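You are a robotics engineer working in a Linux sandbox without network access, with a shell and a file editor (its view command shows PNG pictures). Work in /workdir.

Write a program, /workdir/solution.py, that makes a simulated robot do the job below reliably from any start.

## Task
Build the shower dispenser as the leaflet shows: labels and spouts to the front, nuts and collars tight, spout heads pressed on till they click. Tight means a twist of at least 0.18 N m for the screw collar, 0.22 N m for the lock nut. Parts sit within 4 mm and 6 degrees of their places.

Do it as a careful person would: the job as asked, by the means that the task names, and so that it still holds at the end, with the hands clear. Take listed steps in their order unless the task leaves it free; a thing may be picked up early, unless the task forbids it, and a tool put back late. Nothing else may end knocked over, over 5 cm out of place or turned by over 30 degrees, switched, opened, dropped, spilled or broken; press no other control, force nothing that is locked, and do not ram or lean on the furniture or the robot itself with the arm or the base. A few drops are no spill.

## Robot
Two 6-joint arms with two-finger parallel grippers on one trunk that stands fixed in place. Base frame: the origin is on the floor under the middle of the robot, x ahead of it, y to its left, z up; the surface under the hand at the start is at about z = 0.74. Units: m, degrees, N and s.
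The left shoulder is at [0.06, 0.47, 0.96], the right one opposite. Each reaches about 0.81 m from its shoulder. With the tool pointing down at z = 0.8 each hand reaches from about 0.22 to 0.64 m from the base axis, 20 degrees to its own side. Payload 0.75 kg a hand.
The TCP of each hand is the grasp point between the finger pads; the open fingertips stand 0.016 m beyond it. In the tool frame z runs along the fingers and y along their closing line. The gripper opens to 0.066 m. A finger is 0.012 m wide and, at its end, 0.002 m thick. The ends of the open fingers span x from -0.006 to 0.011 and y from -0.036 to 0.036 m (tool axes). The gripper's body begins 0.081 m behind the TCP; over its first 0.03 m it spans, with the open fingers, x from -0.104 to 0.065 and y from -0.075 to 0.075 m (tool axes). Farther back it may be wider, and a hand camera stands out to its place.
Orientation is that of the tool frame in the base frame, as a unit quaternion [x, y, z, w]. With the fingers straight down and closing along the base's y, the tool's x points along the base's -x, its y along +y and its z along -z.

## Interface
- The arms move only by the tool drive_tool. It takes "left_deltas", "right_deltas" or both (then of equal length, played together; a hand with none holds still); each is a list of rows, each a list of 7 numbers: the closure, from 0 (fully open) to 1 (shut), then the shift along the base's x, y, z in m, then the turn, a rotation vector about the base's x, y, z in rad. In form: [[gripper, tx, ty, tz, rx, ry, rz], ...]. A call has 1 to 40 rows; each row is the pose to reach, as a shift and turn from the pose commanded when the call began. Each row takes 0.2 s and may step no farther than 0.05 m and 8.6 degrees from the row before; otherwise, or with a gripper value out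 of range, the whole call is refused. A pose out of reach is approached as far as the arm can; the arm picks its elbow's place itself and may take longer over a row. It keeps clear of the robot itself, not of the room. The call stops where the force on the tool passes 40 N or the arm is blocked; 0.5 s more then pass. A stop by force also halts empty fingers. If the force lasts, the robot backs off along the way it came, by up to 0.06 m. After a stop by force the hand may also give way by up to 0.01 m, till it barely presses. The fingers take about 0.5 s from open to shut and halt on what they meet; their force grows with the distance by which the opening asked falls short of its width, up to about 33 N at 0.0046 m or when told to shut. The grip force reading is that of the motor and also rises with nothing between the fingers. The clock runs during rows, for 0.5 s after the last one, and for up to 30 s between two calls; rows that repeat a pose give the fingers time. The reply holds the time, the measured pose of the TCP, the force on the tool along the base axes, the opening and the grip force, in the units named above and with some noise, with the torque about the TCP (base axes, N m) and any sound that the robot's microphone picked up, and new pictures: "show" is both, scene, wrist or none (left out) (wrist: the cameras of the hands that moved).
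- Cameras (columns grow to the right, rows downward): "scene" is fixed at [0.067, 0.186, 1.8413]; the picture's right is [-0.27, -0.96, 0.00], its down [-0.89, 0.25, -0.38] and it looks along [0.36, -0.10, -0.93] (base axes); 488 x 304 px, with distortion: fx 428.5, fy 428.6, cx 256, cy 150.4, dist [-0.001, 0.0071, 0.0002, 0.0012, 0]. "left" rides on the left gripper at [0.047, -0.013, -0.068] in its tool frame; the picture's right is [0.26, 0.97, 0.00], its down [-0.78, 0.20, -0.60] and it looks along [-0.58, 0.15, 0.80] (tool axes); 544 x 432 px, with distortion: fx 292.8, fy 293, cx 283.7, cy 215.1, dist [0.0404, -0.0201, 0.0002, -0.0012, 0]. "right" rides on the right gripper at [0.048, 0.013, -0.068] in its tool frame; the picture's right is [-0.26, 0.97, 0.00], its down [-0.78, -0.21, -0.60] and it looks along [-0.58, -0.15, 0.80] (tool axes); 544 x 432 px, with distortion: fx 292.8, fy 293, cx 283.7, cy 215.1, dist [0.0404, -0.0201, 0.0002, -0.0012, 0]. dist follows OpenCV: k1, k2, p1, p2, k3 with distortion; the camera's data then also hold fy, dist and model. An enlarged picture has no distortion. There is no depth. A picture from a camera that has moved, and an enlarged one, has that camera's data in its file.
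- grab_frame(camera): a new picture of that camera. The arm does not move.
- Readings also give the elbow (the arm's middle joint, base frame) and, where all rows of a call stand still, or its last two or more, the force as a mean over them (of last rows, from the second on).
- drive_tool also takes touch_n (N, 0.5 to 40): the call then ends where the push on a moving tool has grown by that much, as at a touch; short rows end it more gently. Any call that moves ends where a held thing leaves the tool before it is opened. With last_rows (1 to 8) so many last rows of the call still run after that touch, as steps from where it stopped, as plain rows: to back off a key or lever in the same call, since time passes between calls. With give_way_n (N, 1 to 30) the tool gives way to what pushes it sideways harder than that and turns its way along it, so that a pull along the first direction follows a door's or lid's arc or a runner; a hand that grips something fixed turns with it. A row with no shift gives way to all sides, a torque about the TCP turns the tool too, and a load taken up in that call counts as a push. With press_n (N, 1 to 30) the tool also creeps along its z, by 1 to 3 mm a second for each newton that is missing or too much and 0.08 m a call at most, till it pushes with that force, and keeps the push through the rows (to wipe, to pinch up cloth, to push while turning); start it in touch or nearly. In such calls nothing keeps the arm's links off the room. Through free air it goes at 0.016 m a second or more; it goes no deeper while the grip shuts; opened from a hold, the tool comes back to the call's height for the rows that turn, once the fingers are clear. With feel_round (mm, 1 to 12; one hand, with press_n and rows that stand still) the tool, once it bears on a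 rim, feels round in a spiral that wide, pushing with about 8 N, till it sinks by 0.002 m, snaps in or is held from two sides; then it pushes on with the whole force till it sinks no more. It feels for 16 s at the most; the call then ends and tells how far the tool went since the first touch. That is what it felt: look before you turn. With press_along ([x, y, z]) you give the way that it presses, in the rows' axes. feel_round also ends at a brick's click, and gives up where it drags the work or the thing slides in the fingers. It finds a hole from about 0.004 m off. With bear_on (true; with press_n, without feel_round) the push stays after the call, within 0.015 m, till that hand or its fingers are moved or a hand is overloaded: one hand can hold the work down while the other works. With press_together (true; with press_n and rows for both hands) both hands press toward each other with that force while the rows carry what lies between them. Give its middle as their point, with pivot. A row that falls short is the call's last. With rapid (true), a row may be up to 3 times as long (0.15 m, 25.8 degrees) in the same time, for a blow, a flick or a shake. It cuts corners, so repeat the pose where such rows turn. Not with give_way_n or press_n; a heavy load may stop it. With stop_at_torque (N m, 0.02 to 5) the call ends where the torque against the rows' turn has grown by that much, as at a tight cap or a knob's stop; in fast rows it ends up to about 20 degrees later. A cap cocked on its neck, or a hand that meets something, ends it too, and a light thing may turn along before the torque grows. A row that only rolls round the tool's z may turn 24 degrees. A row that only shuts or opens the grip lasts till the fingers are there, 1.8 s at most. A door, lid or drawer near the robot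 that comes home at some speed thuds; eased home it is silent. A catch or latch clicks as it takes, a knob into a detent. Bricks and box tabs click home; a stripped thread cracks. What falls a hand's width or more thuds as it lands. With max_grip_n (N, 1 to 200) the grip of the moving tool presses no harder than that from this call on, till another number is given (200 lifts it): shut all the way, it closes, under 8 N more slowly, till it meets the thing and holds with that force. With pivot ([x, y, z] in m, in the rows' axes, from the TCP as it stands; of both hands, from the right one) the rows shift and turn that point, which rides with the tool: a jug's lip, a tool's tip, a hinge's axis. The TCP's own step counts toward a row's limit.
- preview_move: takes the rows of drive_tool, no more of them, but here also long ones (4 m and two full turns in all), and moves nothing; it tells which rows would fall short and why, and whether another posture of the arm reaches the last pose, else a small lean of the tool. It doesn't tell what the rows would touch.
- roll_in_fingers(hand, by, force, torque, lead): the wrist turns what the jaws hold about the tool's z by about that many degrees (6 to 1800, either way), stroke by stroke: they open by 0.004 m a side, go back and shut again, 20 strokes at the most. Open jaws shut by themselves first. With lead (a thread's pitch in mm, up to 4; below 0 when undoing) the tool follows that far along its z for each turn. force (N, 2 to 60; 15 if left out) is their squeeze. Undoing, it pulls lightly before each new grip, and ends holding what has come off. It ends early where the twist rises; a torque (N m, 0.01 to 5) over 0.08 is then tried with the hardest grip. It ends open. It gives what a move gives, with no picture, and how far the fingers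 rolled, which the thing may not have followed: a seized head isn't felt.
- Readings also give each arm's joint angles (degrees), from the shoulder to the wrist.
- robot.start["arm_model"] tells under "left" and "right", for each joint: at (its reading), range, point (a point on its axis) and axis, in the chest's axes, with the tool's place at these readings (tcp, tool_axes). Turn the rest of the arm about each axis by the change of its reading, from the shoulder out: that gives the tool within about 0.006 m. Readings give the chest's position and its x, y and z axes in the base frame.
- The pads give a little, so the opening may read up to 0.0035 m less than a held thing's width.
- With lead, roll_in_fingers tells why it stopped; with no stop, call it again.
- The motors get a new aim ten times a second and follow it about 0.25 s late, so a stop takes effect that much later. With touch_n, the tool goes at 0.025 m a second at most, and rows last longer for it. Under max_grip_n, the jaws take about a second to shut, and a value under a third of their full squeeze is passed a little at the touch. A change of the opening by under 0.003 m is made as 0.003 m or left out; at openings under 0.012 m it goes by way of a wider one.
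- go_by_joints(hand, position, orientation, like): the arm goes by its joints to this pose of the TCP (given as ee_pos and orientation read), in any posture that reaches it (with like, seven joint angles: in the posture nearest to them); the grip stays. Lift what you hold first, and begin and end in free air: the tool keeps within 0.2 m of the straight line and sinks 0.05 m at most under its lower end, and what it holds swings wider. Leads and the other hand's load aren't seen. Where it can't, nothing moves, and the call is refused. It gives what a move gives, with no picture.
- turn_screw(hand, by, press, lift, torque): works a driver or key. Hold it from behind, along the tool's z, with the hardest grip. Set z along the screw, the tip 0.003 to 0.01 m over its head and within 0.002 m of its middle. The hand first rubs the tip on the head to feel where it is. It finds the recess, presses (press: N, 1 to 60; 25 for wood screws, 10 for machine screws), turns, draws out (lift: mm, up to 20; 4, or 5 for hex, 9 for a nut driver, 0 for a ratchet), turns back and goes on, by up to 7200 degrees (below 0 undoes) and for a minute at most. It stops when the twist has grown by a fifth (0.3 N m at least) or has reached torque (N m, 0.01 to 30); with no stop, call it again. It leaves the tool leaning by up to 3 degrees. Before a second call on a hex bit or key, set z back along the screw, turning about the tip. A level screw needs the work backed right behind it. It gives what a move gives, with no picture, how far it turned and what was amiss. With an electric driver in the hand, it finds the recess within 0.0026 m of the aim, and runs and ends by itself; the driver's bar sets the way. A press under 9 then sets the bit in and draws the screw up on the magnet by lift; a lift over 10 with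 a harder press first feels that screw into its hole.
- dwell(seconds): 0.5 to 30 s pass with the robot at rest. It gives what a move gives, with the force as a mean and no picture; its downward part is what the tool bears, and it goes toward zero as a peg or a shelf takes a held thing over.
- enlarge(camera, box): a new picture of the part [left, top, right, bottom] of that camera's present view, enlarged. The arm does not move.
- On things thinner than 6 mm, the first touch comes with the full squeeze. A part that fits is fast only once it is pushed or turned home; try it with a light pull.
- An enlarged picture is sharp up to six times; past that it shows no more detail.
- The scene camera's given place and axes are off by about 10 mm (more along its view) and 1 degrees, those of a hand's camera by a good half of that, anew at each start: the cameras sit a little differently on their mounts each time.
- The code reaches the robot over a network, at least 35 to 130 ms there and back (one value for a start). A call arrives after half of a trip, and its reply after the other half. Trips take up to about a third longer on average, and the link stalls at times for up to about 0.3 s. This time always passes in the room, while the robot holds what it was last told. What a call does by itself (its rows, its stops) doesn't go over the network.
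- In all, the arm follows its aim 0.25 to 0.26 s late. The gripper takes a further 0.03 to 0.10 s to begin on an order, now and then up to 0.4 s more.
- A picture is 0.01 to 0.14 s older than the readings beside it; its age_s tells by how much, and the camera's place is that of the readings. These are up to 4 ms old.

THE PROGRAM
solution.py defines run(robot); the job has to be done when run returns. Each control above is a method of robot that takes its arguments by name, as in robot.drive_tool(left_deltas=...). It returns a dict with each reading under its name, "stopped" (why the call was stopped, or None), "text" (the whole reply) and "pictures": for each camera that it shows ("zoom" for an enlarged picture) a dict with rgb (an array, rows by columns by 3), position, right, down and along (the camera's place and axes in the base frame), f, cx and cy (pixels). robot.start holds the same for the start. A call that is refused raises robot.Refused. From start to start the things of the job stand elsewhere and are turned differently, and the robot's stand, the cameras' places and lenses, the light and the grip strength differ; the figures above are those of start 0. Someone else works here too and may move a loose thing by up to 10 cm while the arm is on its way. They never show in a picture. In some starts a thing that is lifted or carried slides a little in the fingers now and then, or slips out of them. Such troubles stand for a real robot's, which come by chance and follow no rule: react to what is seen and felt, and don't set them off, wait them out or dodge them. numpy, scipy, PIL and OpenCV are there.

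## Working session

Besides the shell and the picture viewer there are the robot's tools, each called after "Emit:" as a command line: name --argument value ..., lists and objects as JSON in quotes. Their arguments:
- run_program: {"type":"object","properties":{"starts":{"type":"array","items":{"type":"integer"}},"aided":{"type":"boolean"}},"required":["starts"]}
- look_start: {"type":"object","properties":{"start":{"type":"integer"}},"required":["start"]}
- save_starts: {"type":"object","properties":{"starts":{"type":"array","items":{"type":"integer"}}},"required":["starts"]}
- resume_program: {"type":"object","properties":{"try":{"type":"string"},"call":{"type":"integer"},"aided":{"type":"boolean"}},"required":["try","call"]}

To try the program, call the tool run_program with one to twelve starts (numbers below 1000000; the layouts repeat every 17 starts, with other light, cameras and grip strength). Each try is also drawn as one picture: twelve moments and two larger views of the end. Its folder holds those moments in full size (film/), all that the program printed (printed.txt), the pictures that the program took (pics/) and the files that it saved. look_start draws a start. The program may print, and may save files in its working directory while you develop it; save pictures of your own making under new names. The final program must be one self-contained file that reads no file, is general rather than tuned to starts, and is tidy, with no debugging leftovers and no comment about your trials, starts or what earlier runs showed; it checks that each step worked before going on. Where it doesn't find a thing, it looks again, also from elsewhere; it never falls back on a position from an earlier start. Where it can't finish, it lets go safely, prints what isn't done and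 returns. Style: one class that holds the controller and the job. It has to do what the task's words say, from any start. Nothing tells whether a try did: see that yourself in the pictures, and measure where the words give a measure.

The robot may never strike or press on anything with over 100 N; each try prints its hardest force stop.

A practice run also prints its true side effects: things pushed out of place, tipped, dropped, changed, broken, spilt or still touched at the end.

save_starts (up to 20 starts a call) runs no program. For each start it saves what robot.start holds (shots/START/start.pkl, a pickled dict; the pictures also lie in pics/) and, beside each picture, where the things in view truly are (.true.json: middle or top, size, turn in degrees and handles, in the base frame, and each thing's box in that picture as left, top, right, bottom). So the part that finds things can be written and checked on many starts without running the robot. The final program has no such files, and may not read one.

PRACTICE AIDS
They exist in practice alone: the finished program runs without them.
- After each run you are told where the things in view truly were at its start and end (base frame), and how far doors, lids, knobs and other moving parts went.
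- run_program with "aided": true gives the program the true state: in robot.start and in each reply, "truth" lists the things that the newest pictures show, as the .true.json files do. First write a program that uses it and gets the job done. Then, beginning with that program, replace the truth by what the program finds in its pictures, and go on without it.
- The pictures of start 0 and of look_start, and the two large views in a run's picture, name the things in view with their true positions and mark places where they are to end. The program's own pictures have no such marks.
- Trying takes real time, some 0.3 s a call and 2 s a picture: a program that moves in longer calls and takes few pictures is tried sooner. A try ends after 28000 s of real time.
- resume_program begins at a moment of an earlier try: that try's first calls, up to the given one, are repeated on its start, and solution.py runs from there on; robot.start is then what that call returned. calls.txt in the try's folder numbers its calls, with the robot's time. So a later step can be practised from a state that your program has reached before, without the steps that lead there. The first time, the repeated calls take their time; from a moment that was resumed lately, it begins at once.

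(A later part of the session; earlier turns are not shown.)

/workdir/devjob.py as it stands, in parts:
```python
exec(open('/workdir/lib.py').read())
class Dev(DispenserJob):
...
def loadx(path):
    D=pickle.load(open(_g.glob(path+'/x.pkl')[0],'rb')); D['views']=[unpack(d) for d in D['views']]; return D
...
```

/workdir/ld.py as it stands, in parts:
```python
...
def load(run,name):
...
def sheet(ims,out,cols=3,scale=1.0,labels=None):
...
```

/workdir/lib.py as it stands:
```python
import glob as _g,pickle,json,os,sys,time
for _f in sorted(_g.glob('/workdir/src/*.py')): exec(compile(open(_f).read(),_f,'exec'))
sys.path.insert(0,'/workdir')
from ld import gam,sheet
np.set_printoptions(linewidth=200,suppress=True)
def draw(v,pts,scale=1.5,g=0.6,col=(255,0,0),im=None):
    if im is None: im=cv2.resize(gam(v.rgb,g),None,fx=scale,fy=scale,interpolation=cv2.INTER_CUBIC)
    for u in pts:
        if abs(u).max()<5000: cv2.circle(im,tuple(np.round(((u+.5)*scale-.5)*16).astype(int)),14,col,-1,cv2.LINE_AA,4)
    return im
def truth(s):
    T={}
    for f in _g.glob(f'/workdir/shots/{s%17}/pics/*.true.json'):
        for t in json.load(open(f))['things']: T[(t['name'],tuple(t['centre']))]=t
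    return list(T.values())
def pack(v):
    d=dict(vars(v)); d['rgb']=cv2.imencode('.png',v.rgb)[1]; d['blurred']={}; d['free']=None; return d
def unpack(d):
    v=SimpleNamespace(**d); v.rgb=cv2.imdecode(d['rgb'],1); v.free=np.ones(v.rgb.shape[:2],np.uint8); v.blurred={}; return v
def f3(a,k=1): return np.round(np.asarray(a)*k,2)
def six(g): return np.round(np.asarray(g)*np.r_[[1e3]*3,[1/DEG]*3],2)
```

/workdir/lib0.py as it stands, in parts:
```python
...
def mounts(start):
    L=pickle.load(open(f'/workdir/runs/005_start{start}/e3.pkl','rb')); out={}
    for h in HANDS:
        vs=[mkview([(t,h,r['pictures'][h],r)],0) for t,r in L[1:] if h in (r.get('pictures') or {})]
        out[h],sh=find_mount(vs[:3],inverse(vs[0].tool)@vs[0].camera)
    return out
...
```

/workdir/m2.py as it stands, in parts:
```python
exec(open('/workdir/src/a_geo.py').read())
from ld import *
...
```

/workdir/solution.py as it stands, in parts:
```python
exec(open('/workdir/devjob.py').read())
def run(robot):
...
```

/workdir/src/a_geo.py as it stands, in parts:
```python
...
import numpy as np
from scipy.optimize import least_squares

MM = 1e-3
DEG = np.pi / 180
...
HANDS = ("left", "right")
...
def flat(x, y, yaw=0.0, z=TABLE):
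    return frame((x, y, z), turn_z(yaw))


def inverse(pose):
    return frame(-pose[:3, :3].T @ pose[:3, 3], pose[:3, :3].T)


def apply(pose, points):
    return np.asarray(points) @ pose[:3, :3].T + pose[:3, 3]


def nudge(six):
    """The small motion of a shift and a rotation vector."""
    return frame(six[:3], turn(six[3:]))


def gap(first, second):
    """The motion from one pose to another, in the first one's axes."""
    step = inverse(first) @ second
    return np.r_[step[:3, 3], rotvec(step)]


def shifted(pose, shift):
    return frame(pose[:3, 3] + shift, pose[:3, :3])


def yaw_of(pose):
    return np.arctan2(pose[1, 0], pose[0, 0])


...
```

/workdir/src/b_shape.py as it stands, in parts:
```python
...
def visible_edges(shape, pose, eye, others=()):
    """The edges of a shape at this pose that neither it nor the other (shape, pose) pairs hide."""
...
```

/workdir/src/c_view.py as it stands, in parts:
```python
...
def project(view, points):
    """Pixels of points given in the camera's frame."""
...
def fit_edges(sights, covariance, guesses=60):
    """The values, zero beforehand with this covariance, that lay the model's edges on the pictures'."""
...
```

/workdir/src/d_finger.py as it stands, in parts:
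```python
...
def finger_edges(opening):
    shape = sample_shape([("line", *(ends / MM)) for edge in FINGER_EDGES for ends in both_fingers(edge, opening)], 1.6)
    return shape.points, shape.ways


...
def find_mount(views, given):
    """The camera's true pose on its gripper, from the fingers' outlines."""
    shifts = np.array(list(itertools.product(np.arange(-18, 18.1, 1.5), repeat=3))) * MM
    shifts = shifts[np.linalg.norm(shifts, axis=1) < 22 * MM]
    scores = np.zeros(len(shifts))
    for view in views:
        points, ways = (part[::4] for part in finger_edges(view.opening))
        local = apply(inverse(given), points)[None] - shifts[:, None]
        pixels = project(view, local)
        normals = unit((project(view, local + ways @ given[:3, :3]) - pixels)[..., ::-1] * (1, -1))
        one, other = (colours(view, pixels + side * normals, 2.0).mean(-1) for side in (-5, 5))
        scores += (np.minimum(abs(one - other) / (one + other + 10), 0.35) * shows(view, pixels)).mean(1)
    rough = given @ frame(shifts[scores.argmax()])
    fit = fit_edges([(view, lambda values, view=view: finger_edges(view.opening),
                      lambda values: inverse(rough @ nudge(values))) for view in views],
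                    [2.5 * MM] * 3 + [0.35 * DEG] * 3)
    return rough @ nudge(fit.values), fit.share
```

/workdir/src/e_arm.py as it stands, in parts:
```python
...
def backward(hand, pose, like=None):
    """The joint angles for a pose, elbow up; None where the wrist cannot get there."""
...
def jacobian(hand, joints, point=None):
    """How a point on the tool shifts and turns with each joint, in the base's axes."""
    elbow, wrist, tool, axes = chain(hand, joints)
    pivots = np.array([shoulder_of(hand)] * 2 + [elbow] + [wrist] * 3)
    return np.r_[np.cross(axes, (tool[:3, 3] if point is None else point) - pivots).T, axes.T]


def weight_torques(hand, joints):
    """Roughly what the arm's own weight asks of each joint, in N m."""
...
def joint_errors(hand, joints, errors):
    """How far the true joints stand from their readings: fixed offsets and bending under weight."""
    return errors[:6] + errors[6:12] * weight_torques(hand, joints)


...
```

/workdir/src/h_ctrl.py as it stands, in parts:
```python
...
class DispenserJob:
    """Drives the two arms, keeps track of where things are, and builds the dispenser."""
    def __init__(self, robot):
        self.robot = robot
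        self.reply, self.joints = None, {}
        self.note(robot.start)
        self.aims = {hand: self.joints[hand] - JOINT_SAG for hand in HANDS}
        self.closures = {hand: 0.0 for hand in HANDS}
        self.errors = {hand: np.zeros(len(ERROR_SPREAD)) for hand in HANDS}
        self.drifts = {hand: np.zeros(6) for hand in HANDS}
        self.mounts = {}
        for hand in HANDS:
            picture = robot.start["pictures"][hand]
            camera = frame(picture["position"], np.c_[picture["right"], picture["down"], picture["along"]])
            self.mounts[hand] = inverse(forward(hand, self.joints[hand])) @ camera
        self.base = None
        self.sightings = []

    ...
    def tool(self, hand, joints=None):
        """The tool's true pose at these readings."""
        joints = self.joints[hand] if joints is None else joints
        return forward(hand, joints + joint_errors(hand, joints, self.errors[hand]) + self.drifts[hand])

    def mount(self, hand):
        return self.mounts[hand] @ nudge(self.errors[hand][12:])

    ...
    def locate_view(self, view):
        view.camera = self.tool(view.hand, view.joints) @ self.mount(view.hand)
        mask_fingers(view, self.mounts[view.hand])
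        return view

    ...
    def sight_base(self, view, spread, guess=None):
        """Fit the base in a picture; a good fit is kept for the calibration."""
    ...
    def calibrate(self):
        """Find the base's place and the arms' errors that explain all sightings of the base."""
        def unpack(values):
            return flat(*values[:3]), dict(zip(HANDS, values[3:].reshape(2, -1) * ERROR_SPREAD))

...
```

```bash
cd /workdir; cat runs/008_start0/log.txt; grep -c None runs/008_start*/log.txt
```

```text
left base [448.95  26.6  740.  ] [-0.    1.2  -0.1  -3.36 -1.72  0.09]
left [ 43.27  29.85  55.83   4.99  93.35 -55.25] [ 1.84  5.62  0.81  0.54 -0.49 -0.05] 24.6
left [ 47.65  20.64  80.07   0.29  72.81 -24.07] [-3.41  1.85  2.65  0.76  0.38  0.07] 27.0
left [  15.3     5.01  108.96   37.67   59.85 -107.95] [ 6.39 13.35  2.03  0.48 -0.43  1.07] 30.2
left [ 49.52  28.32  53.41   2.67  96.54 106.96] [-1.74 -0.21  2.59 -0.26  1.86  0.16] 37.9
left [ 66.99  12.56  92.88 -20.98  64.7    8.76] [-4.85 -2.52  3.5   1.11  0.47  0.08] 43.8
left [ 47.37  19.39  72.53  12.44  74.04 102.34] [-0.15  2.49  1.88 -0.49  2.07  0.04] 49.5
left [ 43.51  14.06  84.47   1.08  73.55 -58.26] [-1.77  0.77  2.47  1.3   0.72  0.2 ] 55.9
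left [ 33.18   8.65  95.27  28.12  63.65 -23.89] [0.74 4.51 2.74 0.94 1.08 0.16] 58.8
left [ 51.88  29.15  59.03   2.95  86.98 104.06] [-0.71 -0.74  1.67 -0.6   1.99  0.19] 63.4
left [ 37.55  21.46  68.31   5.77  86.67 -90.45] [-0.24  0.53 -0.17  0.62  0.44  0.3 ] 71.0
left [  36.56  -19.39  139.84   27.42   20.79 -100.02] [-1.8   7.99  4.22  0.86 -0.04  0.98] 74.1
left [55.06 31.39 54.16  1.49 89.49 86.62] [-0.22 -0.52 -0.23 -0.05  1.42  0.05] 81.3
left [53.17 17.94 75.68  0.2  79.2  83.03] [-0.46 -0.29  1.21  0.21  1.29  0.08] 83.2
left [45.85 19.23 80.32  2.47 77.59 18.15] [-0.7   0.41 -0.17  1.1   1.21  0.13] 86.5
left [49.16 20.12 72.87 11.38 74.59 43.37] [-0.04  1.52  0.6   0.64  1.21  0.09] 89.4
left [ 40.82   1.11 107.    18.22  45.27 -77.95] [-1.28  5.38  4.78  1.21  0.5   0.57] 94.1
left [ 52.19  16.85  83.81  -2.45  68.17 -20.35] [-1.76  0.46  1.35  1.19  0.62  0.23] 96.7
left [ 57.73   0.25 111.46 -17.16  52.16  -2.52] [-4.22 -0.65  1.74  1.24  0.54  0.16] 98.8
left base [444.14  36.06 740.  ] [-0.    0.6  -0.09 -1.07 -0.03  0.54 -0.    0.06 -0.41 -2.44 -0.63  0.    0.67 -1.88  0.96 -0.55  0.05 -0.64]
right base [437.01  29.95 740.  ] [-1.08 -0.24  0.49  1.5   1.46  0.08]
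right [51.28 30.16 55.64  2.27 83.44 91.9 ] [0.19 1.46 0.73 0.24 0.08 0.04] 207.5
right [ 55.14   6.03 102.85  11.72  35.15  56.36] [-1.16 -3.37  0.7  -0.43 -0.6   0.06] 211.1
right [56.21 19.53 88.06 -7.66 56.62 32.27] [-0.73 -1.13 -0.11 -0.4  -0.02  0.08] 214.5
right [48.81 25.17 75.23  7.68 63.56 73.72] [ 0.13  0.01 -0.18  0.07 -0.26  0.09] 217.6
right [  31.41   -1.82  117.92   28.77   40.56 -136.86] [ 3.52 -4.03 -1.91 -0.53 -0.64 -0.18] 226.1
right [50.44 38.74 44.93 11.33 83.26 46.39] [-0.55  0.18 -0.92 -0.2   0.07 -0.03] 232.4
right [ 43.37  19.21  83.62  20.3   60.4  -19.47] [-0.38 -0.23  0.76 -0.46  0.47 -0.07] 235.8
right [ 34.75  10.7  104.92  29.94  48.46 -59.56] [ 0.13 -1.09  0.89 -0.33  0.18 -0.08] 238.1
right [ 48.01  -0.96 116.58  10.07  33.23 -59.87] [ 0.3  -0.8   0.84 -0.37 -0.02 -0.06] 240.8
right [55.33 12.59 91.57 -3.87 57.71 21.34] [-0.1  -0.51  0.82 -0.44  0.09 -0.12] 244.4
right [56.47 26.61 69.66  2.3  60.72 90.26] [ 0.11 -0.01  0.1  -0.02 -0.1  -0.06] 248.9
right [61.54 41.72 44.93 -7.22 83.44 42.75] [ 0.02  0.38  0.06  0.09 -0.2  -0.03] 251.9
right [  36.03    7.12  106.55   29.4    45.29 -100.76] [ 0.61 -0.01 -0.08 -0.08 -0.12 -0.09] 257.3
right [54.43 24.04 71.09 -2.26 74.32 38.46] [-0.03 -0.23  0.51 -0.26 -0.09 -0.12] 262.2
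right [ 56.59  45.81  39.79  -1.46  85.26 -63.24] [-0.24  0.96  0.03 -0.01 -0.12 -0.09] 267.4
right [ 51.51  39.53  49.97   6.37  80.1  -51.3 ] [ 0.01  0.72 -0.02 -0.1  -0.09 -0.1 ] 269.6
right [ 50.79  -1.46 110.79   5.62  41.66 -33.8 ] [ 0.4  -0.59  0.89 -0.3   0.09 -0.12] 271.8
right [59.5  31.47 61.5  -8.02 77.36 64.54] [-0.09  0.2   0.03 -0.04 -0.06  0.04] 275.5
right base [435.99  28.93 740.  ] [-0.44  0.14 -0.14  0.73  0.85  0.04  0.   -0.13  0.04 -0.54 -0.1  -0.    0.04 -0.05  0.24 -1.51  0.55  0.4 ]
runs/008_start0/log.txt:0
runs/008_start3/log.txt:0
runs/008_start4/log.txt:0
```

```bash
cd /workdir; python - <<'E'
s=open('/workdir/src/h_ctrl.py').read()
a=s.index('        def unpack(values):'); b=s.index('        self.drifts = {hand: np.zeros(6) for hand in HANDS}\n\n    def find_mounts')
s=s[:a]+'''        size = len(ERROR_SPREAD)
        prior = np.r_[np.zeros(3), np.tile(ERROR_SPREAD ** -2.0, 2)]
        self.drifts = {hand: np.zeros(6) for hand in HANDS}
        for _ in range(6):
            information = np.diag(prior + 1e-6)
            push = -prior * np.r_[np.zeros(3), self.errors["left"], self.errors["right"]]
            for sighting in self.sightings:
                hand, joints = sighting.hand, sighting.joints
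                pose = self.tool(hand, joints) @ self.mount(hand) @ sighting.seen
                local = np.kron(np.eye(2), pose[:3, :3].T)
                by_joint = local @ jacobian(hand, joints + self.errors[hand][:6], pose[:3, 3])
                slopes = np.zeros((6, len(prior)))
                slopes[:, :3] = -local[:, [0, 1, 5]]
                first = 3 + size * HANDS.index(hand)
                slopes[:, first:first + size] = np.c_[by_joint, by_joint * weight_torques(hand, joints),
                                                      carry_over(inverse(sighting.seen))]
                slopes, miss = sighting.weights @ slopes, sighting.weights @ gap(pose, self.base)
                trust = (1 + miss @ miss / 25) ** -0.5
                information += trust * slopes.T @ slopes
                push += trust * miss @ slopes
            step = np.linalg.solve(information, push)
            self.base = flat(*(self.base[:2, 3] + step[:2]), yaw_of(self.base) + step[2])
            for hand, change in zip(HANDS, step[3:].reshape(2, size)):
                self.errors[hand] = self.errors[hand] + change
'''+s[b:].split('\n',1)[1]
open('/workdir/src/h_ctrl.py','w').write(s)
s=open('/workdir/src/a_geo.py').read()
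s=s.replace('def shifted(','''def carry_over(pose):
    """The matrix that takes a small motion in this pose's frame into the frame that the pose is given in."""
    axes = pose[:3, :3]
    return np.block([[axes, np.cross(pose[:3, 3], axes.T).T], [np.zeros((3, 3)), axes]])


def shifted(''').replace('from scipy.optimize import least_squares\n','')
open('/workdir/src/a_geo.py','w').write(s)
s=open('/workdir/lib.py').read()
s=s.replace('from ld import','from scipy.optimize import least_squares\nfrom ld import')
open('/workdir/lib.py','w').write(s)
open('/workdir/devjob.py','a').write('''def offline(path):
    D=loadx(path); j=DispenserJob.__new__(DispenserJob); j.__dict__.update(D); j.drifts={h:np.zeros(6) for h in HANDS}; return j
''')
E
cat > t8.py <<'E'
exec(open('/workdir/devjob.py').read())
for st in (0,3,4):
    j=offline(f'runs/008_start{st}'); t0=time.time(); j.calibrate(); print('t',time.time()-t0)
    print(f3(j.base[:2,3],1e3),yaw_of(j.base)/DEG)
    for h in HANDS: print(f3(j.errors[h][:12]/DEG),six(j.errors[h][12:]))
    R=[]
    for s in j.sightings:
        pose=j.tool(s.hand,s.joints)@j.mount(s.hand)@s.seen; g=gap(pose,j.base); m=s.weights@g; R.append(g)
        q=backward(s.hand,j.base@inverse(s.seen)@inverse(j.mount(s.hand)))-s.joints-joint_errors(s.hand,s.joints,j.errors[s.hand])
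        if st==0: print(s.hand[0],six(g),round(m@m),f3(q/DEG),f3(weight_torques(s.hand,s.joints))[3:5])
    print('sd',six(np.std(R,0)),six(np.abs(R).max(0)))
E
python t8.py
```

```text
t 0.08450579643249512
[435.77  29.13] -0.5801912071221954
[ 1.08  1.73 -0.16 -3.21 -0.09  1.68  0.    0.01 -0.14 -1.73 -0.48  0.  ] [ 0.28 -0.83  0.42 -0.17  0.02 -0.2 ]
[-1.29  0.41 -0.41  2.19  2.54  0.12  0.   -0.03  0.01 -0.38 -0.07 -0.  ] [ 0.02 -0.02  0.1  -0.45  0.17  0.12]
l [ 0.59 -0.73  1.37 -0.76 -1.25 -0.25] 2 [ 0.54 -4.03  7.36 -0.59 -4.63  0.47] [0.07 0.07]
l [ 0.56 -0.41  0.61 -1.04 -0.92 -0.06] 2 [-0.13 -2.73  4.84  0.11 -3.48 -0.36] [-0.16  0.06]
l [ 1.71 -0.4  -0.85 -1.26 -1.05 -0.18] 8 [-0.24 -1.82  3.7   0.08 -3.53 -0.3 ] [-0.05  0.18]
l [-2.43 -5.35 -3.08 -0.33 -0.56 -0.74] 10 [ 0.5   0.24  0.79  0.76 -1.19 -1.4 ] [-0.45 -0.01]
l [ 0.24  0.54 -1.59  0.37 -1.6  -0.3 ] 2 [ 1.32 -1.95  3.89 -1.47 -2.63  0.92] [ 0.07 -0.02]
l [ 2.93  1.29 -2.32 -1.15 -0.43 -0.14] 8 [-0.53 -1.37  3.   -0.48 -2.86  0.7 ] [0.23 0.21]
l [ 0.68 -0.81 -1.2   0.68 -1.92 -0.02] 5 [ 1.87 -1.01  2.09 -2.27 -2.08  1.76] [-0.06  0.15]
l [ 1.35 -0.42 -1.85 -1.17 -0.66 -0.17] 6 [-0.53 -1.44  3.17  0.46 -3.03 -0.71] [-0.1   0.15]
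l [-0.18 -3.5  -2.2  -0.74 -1.22 -0.15] 9 [ 0.45 -1.21  2.87  0.57 -2.92 -1.19] [-0.32  0.21]
l [ 0.64  0.53 -1.13  0.63 -1.7  -0.18] 3 [ 1.42 -1.09  2.45 -1.81 -1.82  1.29] [0.07 0.02]
l [ 0.12 -0.05  0.87 -0.51 -0.43 -0.28] 2 [-0.2  -1.03  1.72  0.17 -1.31 -0.57] [-0.19  0.04]
l [ 1.64 -7.15 -4.18 -0.73 -0.21 -0.88] 8 [-0.91  1.86  0.39  7.15 -1.64 -8.21] [-0.2   0.38]
l [ 0.39  0.28  0.4   0.05 -1.33 -0.11] 2 [ 0.93 -1.56  3.03 -1.19 -2.11  0.87] [0.09 0.07]
l [ 0.24  0.18 -1.07 -0.21 -1.21 -0.14] 2 [ 0.77 -1.37  2.81 -0.97 -2.25  0.9 ] [0.11 0.1 ]
l [ 0.26 -0.43  0.34 -1.06 -1.18 -0.17] 4 [ 0.08 -2.03  3.73 -0.13 -3.27 -0.05] [-0.    0.13]
l [ 0.27 -1.34 -0.44 -0.58 -1.3  -0.1 ] 3 [ 0.67 -1.83  3.45 -0.64 -2.95  0.21] [-0.07  0.23]
l [ 1.14 -5.14 -4.48 -1.11 -0.66 -0.57] 7 [-0.31 -0.09  2.08  1.93 -2.8  -2.62] [-0.26  0.32]
l [ 1.5  -0.5  -1.18 -1.11 -0.69 -0.24] 4 [-0.3  -1.43  2.97  0.12 -2.88 -0.3 ] [-0.01  0.24]
l [ 3.65  0.42 -1.51 -1.13 -0.6  -0.14] 10 [-0.74 -0.83  2.37 -0.44 -2.93  0.26] [0.14 0.29]
r [ 0.56 -0.13  0.09  0.05 -0.    0.03] 0 [-0.09 -0.09  0.16  0.05 -0.11 -0.12] [0.07 0.2 ]
r [ 0.38 -0.04 -0.35  0.12 -0.56  0.08] 0 [ 0.28 -0.91  1.74 -0.37 -1.29  0.1 ] [0.08 0.13]
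r [ 0.14  0.73 -0.67  0.47 -0.11  0.27] 1 [-0.34 -0.3   0.92  1.14 -0.86 -1.45] [0.01 0.47]
r [ 0.21  0.33 -0.45  0.29 -0.14  0.08] 0 [-0.07 -0.24  0.66  0.05 -0.74 -0.1 ] [0.13 0.28]
r [ 0.1   0.09 -0.05  0.03  0.13 -0.07] 0 [-0.08  0.11 -0.17  0.13  0.13 -0.  ] [0.02 0.23]
r [-0.22  1.21  0.12  0.17  0.07 -0.02] 1 [ 0.01  0.1   0.04  0.31 -0.1  -0.2 ] [-0.3   0.16]
r [ 0.4  -0.2   0.53  0.06 -0.01 -0.02] 0 [-0.07 -0.09  0.08  0.05 -0.03 -0.06] [-0.06  0.22]
r [ 0.59  0.11 -0.77  0.35 -0.49  0.06] 1 [ 0.   -0.59  1.38  0.22 -1.25 -0.65] [-0.24  0.28]
r [ 0.03  1.04 -1.03  0.22 -0.21  0.08] 1 [ 0.02  0.02  0.48  0.44 -0.6  -0.64] [-0.31  0.19]
r [ 0.1   0.95 -0.49  0.34 -0.04  0.04] 0 [-0.18 -0.01  0.47  0.72 -0.64 -0.77] [-0.14  0.43]
r [ 0.4   0.53 -0.56  0.39 -0.11  0.09] 0 [-0.19 -0.3   0.82  0.22 -0.9  -0.32] [0.08 0.32]
r [-0.29  0.15 -0.04  0.02  0.09  0.05] 0 [-0.04  0.04 -0.07  0.12  0.08 -0.09] [0.08 0.28]
r [ 0.05 -0.2   0.1  -0.09  0.13  0.01] 0 [-0.07  0.33 -0.67  0.09  0.48 -0.12] [0.16 0.2 ]
r [-0.41  0.1   0.04  0.06  0.07  0.05] 0 [-0.08  0.02  0.01  0.15  0.08 -0.18] [-0.33  0.19]
r [ 0.19  0.32 -0.43  0.24  0.03  0.11] 0 [-0.18 -0.2   0.5   0.21 -0.47 -0.31] [0.1  0.21]
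r [ 0.34 -0.57  0.08  0.03  0.09  0.09] 0 [-0.14 -0.05  0.06  0.11  0.02 -0.22] [-0.08  0.16]
r [ 0.12 -0.41  0.11  0.11  0.06  0.09] 0 [-0.14 -0.16  0.3   0.15 -0.14 -0.26] [-0.16  0.19]
r [-0.22  0.76 -0.77  0.32 -0.12  0.12] 0 [-0.14 -0.19  0.73  0.44 -0.8  -0.57] [-0.09  0.44]
r [ 0.09 -0.14  0.02  0.02  0.04 -0.03] 0 [-0.05 -0.01  0.01  0.05 -0.   -0.01] [0.2  0.16]
sd [0.95 1.79 1.24 0.58 0.59 0.23] [3.65 7.15 4.48 1.26 1.92 0.88]
t 0.07758760452270508
[537.77 -66.39] 0.26581979764334734
[-0.18  0.58  0.05 -0.5   0.65  0.15 -0.   -0.02 -0.06 -0.59 -0.27 -0.  ] [ 0.02  0.09  0.24 -0.2   0.1   0.07]
[-0.18 -1.73  1.23  1.66 -0.88  1.26 -0.    0.04 -0.05  0.63  0.37 -0.  ] [ 0.07  0.88  0.18 -0.82  0.2   0.14]
sd [0.63 0.53 0.79 0.3  0.42 0.16] [2.15 1.2  2.25 0.88 0.8  0.41]
t 0.0773773193359375
[434.23 133.34] -0.03674235139744392
[ 1.61  0.01 -0.6  -3.75 -0.06 -0.85 -0.    0.06  0.17 -0.08 -0.31 -0.  ] [-0.08 -0.03  0.55 -0.24  0.11  0.13]
[ 0.85  0.84 -0.11 -1.77  0.27 -4.85  0.   -0.05 -0.05 -0.64 -0.13 -0.  ] [ 0.11  0.1   0.16 -0.09 -0.   -0.14]
sd [0.51 0.74 0.79 0.24 0.3  0.12] [1.4  1.88 2.16 0.58 1.07 0.31]
```

```bash
cd /workdir; cat > t9.py <<'E'
exec(open('/workdir/devjob.py').read())
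M0=pickle.load(open('mount0.pkl','rb'))
for st in (0,3,4):
    j=offline(f'runs/008_start{st}'); M6=pickle.load(open(f'runs/006_start{st}/M.pkl','rb'))
    for h in HANDS: print(st,h,six(gap(j.mounts[h],M6[h])), six(gap(j.mounts[h],M0[h])) if st==0 else '')
    j.calibrate()
    V=[v for v in j.views[6:] if v.tag=='']; j.sightings=[]
    sp=np.r_[[5*MM]*3,[2*DEG]*3]
    for v in V:
        j.locate_view(v); eye=v.camera[:3,3]; g=j.base
        for it in range(2):
            fit=fit_edges([(v,lambda p:visible_edges(BASE,g@nudge(p),eye),lambda p:inverse(v.camera)@g@nudge(p))],sp,200); g=g@nudge(fit.values)
        if st==0 and v.hand=='left': print(six(gap(j.base,g)),round(fit.share,2),fit.count,six(np.sqrt(np.diag(np.linalg.inv(fit.information)))))
E
python t9.py
```

```text
0 left [  2.71 -11.34   8.1   -0.65  -0.48  -0.04] [  2.56 -11.33   8.24  -0.6   -0.39  -0.06]
0 right [-0.4  -0.66 -0.65 -0.27  0.26 -0.23] [-0.33 -0.69 -0.54 -0.27  0.23 -0.21]
[-0.9   1.33 -1.21  0.65  1.16  0.19] 0.63 783 [0.15 0.1  0.29 0.16 0.16 0.07]
[-0.11 -0.01  0.05  0.75  1.11  0.21] 0.7 738 [0.16 0.11 0.31 0.18 0.21 0.09]
[-0.64  0.72 -1.38  0.73  1.29  0.23] 0.65 807 [0.15 0.12 0.33 0.2  0.22 0.09]
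[-0.57  0.49 -0.48  1.08  0.88  0.06] 0.65 832 [0.11 0.22 0.46 0.16 0.19 0.07]
[-1.74  0.4   0.93  1.3   1.09  0.19] 0.63 801 [0.12 0.15 0.28 0.11 0.15 0.07]
[2.41 5.86 3.45 0.4  0.53 0.77] 0.59 890 [0.12 0.46 0.37 0.09 0.12 0.06]
[-0.23 -0.56  1.61 -0.5   1.84  0.31] 0.61 528 [0.22 0.27 0.79 0.31 0.25 0.15]
[-3.02 -1.29  2.4   1.24  0.48  0.21] 0.69 735 [0.27 0.15 0.3  0.15 0.19 0.14]
[-0.71  0.82  1.08 -0.75  2.15  0.  ] 0.59 831 [0.11 0.16 0.48 0.24 0.22 0.08]
[-1.35  0.43  1.9   1.21  0.69  0.17] 0.63 1013 [0.09 0.22 0.37 0.11 0.14 0.05]
[0.03 3.72 2.59 0.87 1.34 0.2 ] 0.6 903 [0.14 0.27 0.39 0.13 0.16 0.07]
[-0.7  -0.54  1.11 -0.73  1.93  0.16] 0.6 664 [0.15 0.18 0.53 0.25 0.21 0.11]
[-0.14  0.08 -0.88  0.53  0.44  0.28] 0.59 1075 [0.11 0.23 0.39 0.11 0.11 0.05]
[-2.77  9.18  5.82  1.12  0.41  1.11] 0.58 887 [0.21 0.49 0.37 0.11 0.14 0.08]
[-0.44 -0.3  -0.44 -0.07  1.44  0.11] 0.63 796 [0.16 0.14 0.34 0.22 0.2  0.1 ]
[-0.27 -0.22  1.08  0.2   1.32  0.15] 0.66 634 [0.24 0.16 0.44 0.26 0.24 0.14]
[-0.31  0.45 -0.39  1.11  1.27  0.19] 0.64 704 [0.1  0.14 0.34 0.13 0.2  0.08]
[-0.32  1.31  0.41  0.6   1.4   0.11] 0.66 817 [0.14 0.11 0.3  0.18 0.23 0.08]
[-1.2   5.29  4.87  1.2   0.67  0.59] 0.64 695 [0.12 0.43 0.49 0.15 0.2  0.1 ]
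[-1.56  0.53  1.28  1.19  0.75  0.27] 0.64 758 [0.14 0.18 0.32 0.14 0.16 0.09]
[-3.74 -0.38  1.62  1.17  0.65  0.17] 0.68 786 [0.24 0.21 0.28 0.11 0.18 0.09]
3 left [ 0.53 -0.84  3.18  0.12 -0.01  0.24] 
3 right [-0.38  7.16 -5.82 -0.18  0.4  -0.18] 
4 left [ 0.41 -1.02  3.22 -0.02  0.06  0.27] 
4 right [ 0.12  0.09 -0.18  0.02 -0.1  -0.05] 
```

```bash
cd /workdir; cat > t9.py <<'E'
exec(open('/workdir/devjob.py').read())
ims=[]
for st,h in ((0,'left'),(3,'right'),(4,'left')):
    j=offline(f'runs/008_start{st}'); M6=pickle.load(open(f'runs/006_start{st}/M.pkl','rb'))
    for v in [v for v in j.views[:6] if v.hand==h]:
        p,_=finger_edges(v.opening); im=draw(v,project(v,apply(inverse(j.mounts[h]),p)),1.1); ims.append(draw(v,project(v,apply(inverse(M6[h]),p)),1.1,col=(0,255,0),im=im))
sheet(ims,'v/a.png',cols=3)
E
python t9.py
```

```text
(no output)
```

View /workdir/v/a.png

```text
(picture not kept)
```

```bash
cd /workdir; python - <<'E'
s=open('/workdir/src/d_finger.py').read()
s=s.replace('''    for view in views:
        points, ways = (part[::4]''','''    for view in views:
        view.free[:] = 1
        points, ways = (part[::4]''')
open('/workdir/src/d_finger.py','w').write(s)
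E
cat > t9.py <<'E'
exec(open('/workdir/devjob.py').read())
for st in (0,3,4):
    j=offline(f'runs/008_start{st}'); M6=pickle.load(open(f'runs/006_start{st}/M.pkl','rb')); G=pickle.load(open(f'runs/006_start{st}/x.pkl','rb'))['given']
    for h in HANDS:
        j.mounts[h],sh=find_mount([v for v in j.views[:6] if v.hand==h],G[h]); print(st,h,round(sh,2),six(gap(j.mounts[h],M6[h])))
    j.calibrate()
    V=[v for v in j.views[6:] if v.tag=='']
    for it in range(2):
        j.sightings=[]
        for v in V: j.locate_view(v); j.sight_base(v,np.r_[[4*MM]*3,[1*DEG]*3]); j.sightings[-1].lag=v.lag
        j.calibrate()
    print(len(V),len(j.sightings),f3(j.base[:2,3],1e3),yaw_of(j.base)/DEG)
    for h in HANDS: print(f3(j.errors[h][:12]/DEG),six(j.errors[h][12:]))
    R=[]
    for s in j.sightings:
        pose=j.tool(s.hand,s.joints)@j.mount(s.hand)@s.seen; g=gap(pose,j.base); m=s.weights@g; R.append(g)
        if st==0 and s.hand=='left': print(s.hand[0],six(g),round(m@m,1),f3(weight_torques(s.hand,s.joints))[3:5],f3(s.lag/DEG))
    print('sd',six(np.std(R,0)),six(np.abs(R).max(0)))
    pickle.dump((j.mounts,j.errors,j.base,j.sightings),open(f'cal{st}.pkl','wb'))
E
python t9.py
```

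```text
0 left 0.89 [-0.04 -0.03 -0.16 -0.05  0.01 -0.01]
0 right 0.94 [-0.   -0.03 -0.12 -0.03  0.   -0.01]
40 40 [434.54  29.9 ] -0.4181366887869083
[ 1.19  0.4  -0.08 -3.22  0.12  2.26  0.   -0.03  0.05 -0.48 -0.17 -0.  ] [-0.1  -0.    0.15 -0.33 -0.02  0.02]
[-1.15  0.48 -0.44  2.17  2.56  0.41  0.   -0.03  0.   -0.39 -0.03 -0.  ] [ 0.01  0.06  0.17 -0.35  0.1   0.09]
l [-0.47 -0.19  0.42  0.16  0.02 -0.01] 0.2 [0.06 0.14] [ 0.13  0.82 -0.55 -0.02  0.16  0.3 ]
l [-0.75  0.32 -0.08  0.07 -0.1  -0.05] 0.5 [0.07 0.14] [ 0.18 -0.79  0.23  0.06  0.14  0.3 ]
l [-0.27 -0.43  0.21  0.19 -0.26 -0.01] 0.3 [0.07 0.07] [ 0.33  0.71 -0.55 -0.05  0.28  0.3 ]
l [ 0.03 -0.14  0.29  0.02 -0.42  0.09] 0.2 [-0.16  0.06] [-0.05 -0.85  0.55 -0.3  -0.3  -0.3 ]
l [ 0.78 -0.41 -0.43 -0.11 -0.52  0.08] 0.9 [-0.05  0.18] [ 0.42 -0.4   0.34 -0.3  -0.3   0.3 ]
l [-0.37 -0.8   0.12  0.09 -0.08 -0.06] 0.5 [-0.45 -0.01] [-0.39 -0.25  0.55  0.2  -0.3  -0.3 ]
l [ 0.57  0.07 -0.91  0.36 -0.82 -0.13] 0.7 [ 0.07 -0.02] [-0.09 -0.66  0.55  0.23 -0.3   0.01]
l [-0.5   1.25 -0.6   0.1  -0.24  0.1 ] 1.2 [0.23 0.21] [ 0.15 -0.7   0.17  0.17  0.3  -0.3 ]
l [ 1.01  0.47 -0.32  0.46 -1.1   0.05] 1.3 [-0.06  0.15] [-0.42 -0.09  0.42  0.09 -0.3  -0.11]
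l [ 0.54 -0.2  -0.75 -0.14 -0.46  0.12] 1.2 [-0.1   0.15] [-0.35 -0.56  0.55 -0.26 -0.3  -0.01]
l [ 0.38 -0.45  0.23 -0.18 -0.27 -0.01] 0.2 [-0.32  0.21] [-0.42 -0.15  0.05  0.3   0.19  0.06]
l [ 0.92  0.84 -0.8   0.66 -0.92 -0.04] 1.2 [0.07 0.02] [ 0.01 -0.56  0.55  0.3  -0.3  -0.09]
l [ 0.19  0.4   1.67  0.24 -0.35 -0.05] 0.6 [-0.19  0.04] [-0.03 -0.85  0.55 -0.3  -0.3   0.  ]
l [ 1.61 -2.86 -1.88 -0.46 -0.37 -0.17] 1.8 [-0.2   0.38] [ 0.42  0.58  0.52 -0.3  -0.3   0.3 ]
l [ 0.26  0.65  0.13  0.32 -0.38  0.01] 0.4 [0.09 0.07] [ 0.01 -0.22  0.54  0.13 -0.27 -0.03]
l [ 0.06  0.08  0.3   0.04 -0.29 -0.07] 0.1 [0.11 0.1 ] [-0.42 -0.85  0.55  0.3  -0.24 -0.3 ]
l [ 0.41 -0.79  0.77 -0.24 -0.17 -0.02] 0.5 [-0.    0.13] [-0.28  0.45  0.55 -0.26 -0.3   0.2 ]
l [ 0.08  0.03  0.23 -0.08 -0.15 -0.07] 0.1 [-0.07  0.23] [ 0.22  0.17  0.36  0.03 -0.3   0.3 ]
l [ 0.26 -1.08 -1.48 -0.38 -0.45  0.08] 0.7 [-0.26  0.32] [-0.25 -0.79  0.55 -0.3  -0.3  -0.2 ]
l [-0.11 -0.04 -0.09  0.03 -0.27  0.03] 0.2 [-0.01  0.24] [ 0.18  0.13  0.23 -0.09 -0.06  0.2 ]
l [ 0.44  0.61  0.42  0.07 -0.31  0.15] 0.4 [0.14 0.29] [ 0.12 -0.85  0.55 -0.2  -0.29  0.3 ]
sd [0.45 0.72 0.62 0.22 0.3  0.08] [1.61 2.86 1.88 0.66 1.1  0.17]
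3 left 0.84 [ 0.03  0.04 -0.02  0.02 -0.02  0.01]
3 right 0.92 [-0.13 -0.03  0.01 -0.04  0.08 -0.  ]
38 38 [540.02 -66.17] 0.2967464729137284
[-0.33  0.16  0.15 -0.49  0.52  0.17 -0.   -0.01 -0.03 -0.36 -0.03 -0.  ] [-0.03  0.04  0.09 -0.18 -0.05 -0.02]
[-0.38  0.44 -0.17  1.75 -0.68  1.44 -0.   -0.03 -0.03 -0.38 -0.06 -0.  ] [ 0.04  0.03  0.16 -0.28  0.13  0.09]
sd [0.37 0.56 0.7  0.32 0.22 0.13] [1.23 1.39 2.17 0.87 0.62 0.36]
4 left 0.9 [-0.01 -0.   -0.03 -0.01  0.   -0.  ]
4 right 0.94 [ 0.05 -0.   -0.03 -0.01 -0.03 -0.01]
39 39 [436.46 131.55] -0.19766765016729304
[ 1.54  0.09 -0.55 -3.71  0.02 -0.93 -0.    0.02  0.09 -0.05 -0.13 -0.  ] [-0.14 -0.03  0.29 -0.18 -0.07  0.03]
[ 0.6   0.75 -0.06 -1.76  0.27 -4.94  0.   -0.04 -0.04 -0.6  -0.13 -0.  ] [ 0.1   0.1   0.15 -0.12  0.05 -0.1 ]
sd [0.4  0.61 0.71 0.23 0.21 0.1 ] [1.25 2.   1.83 0.51 0.77 0.26]
```

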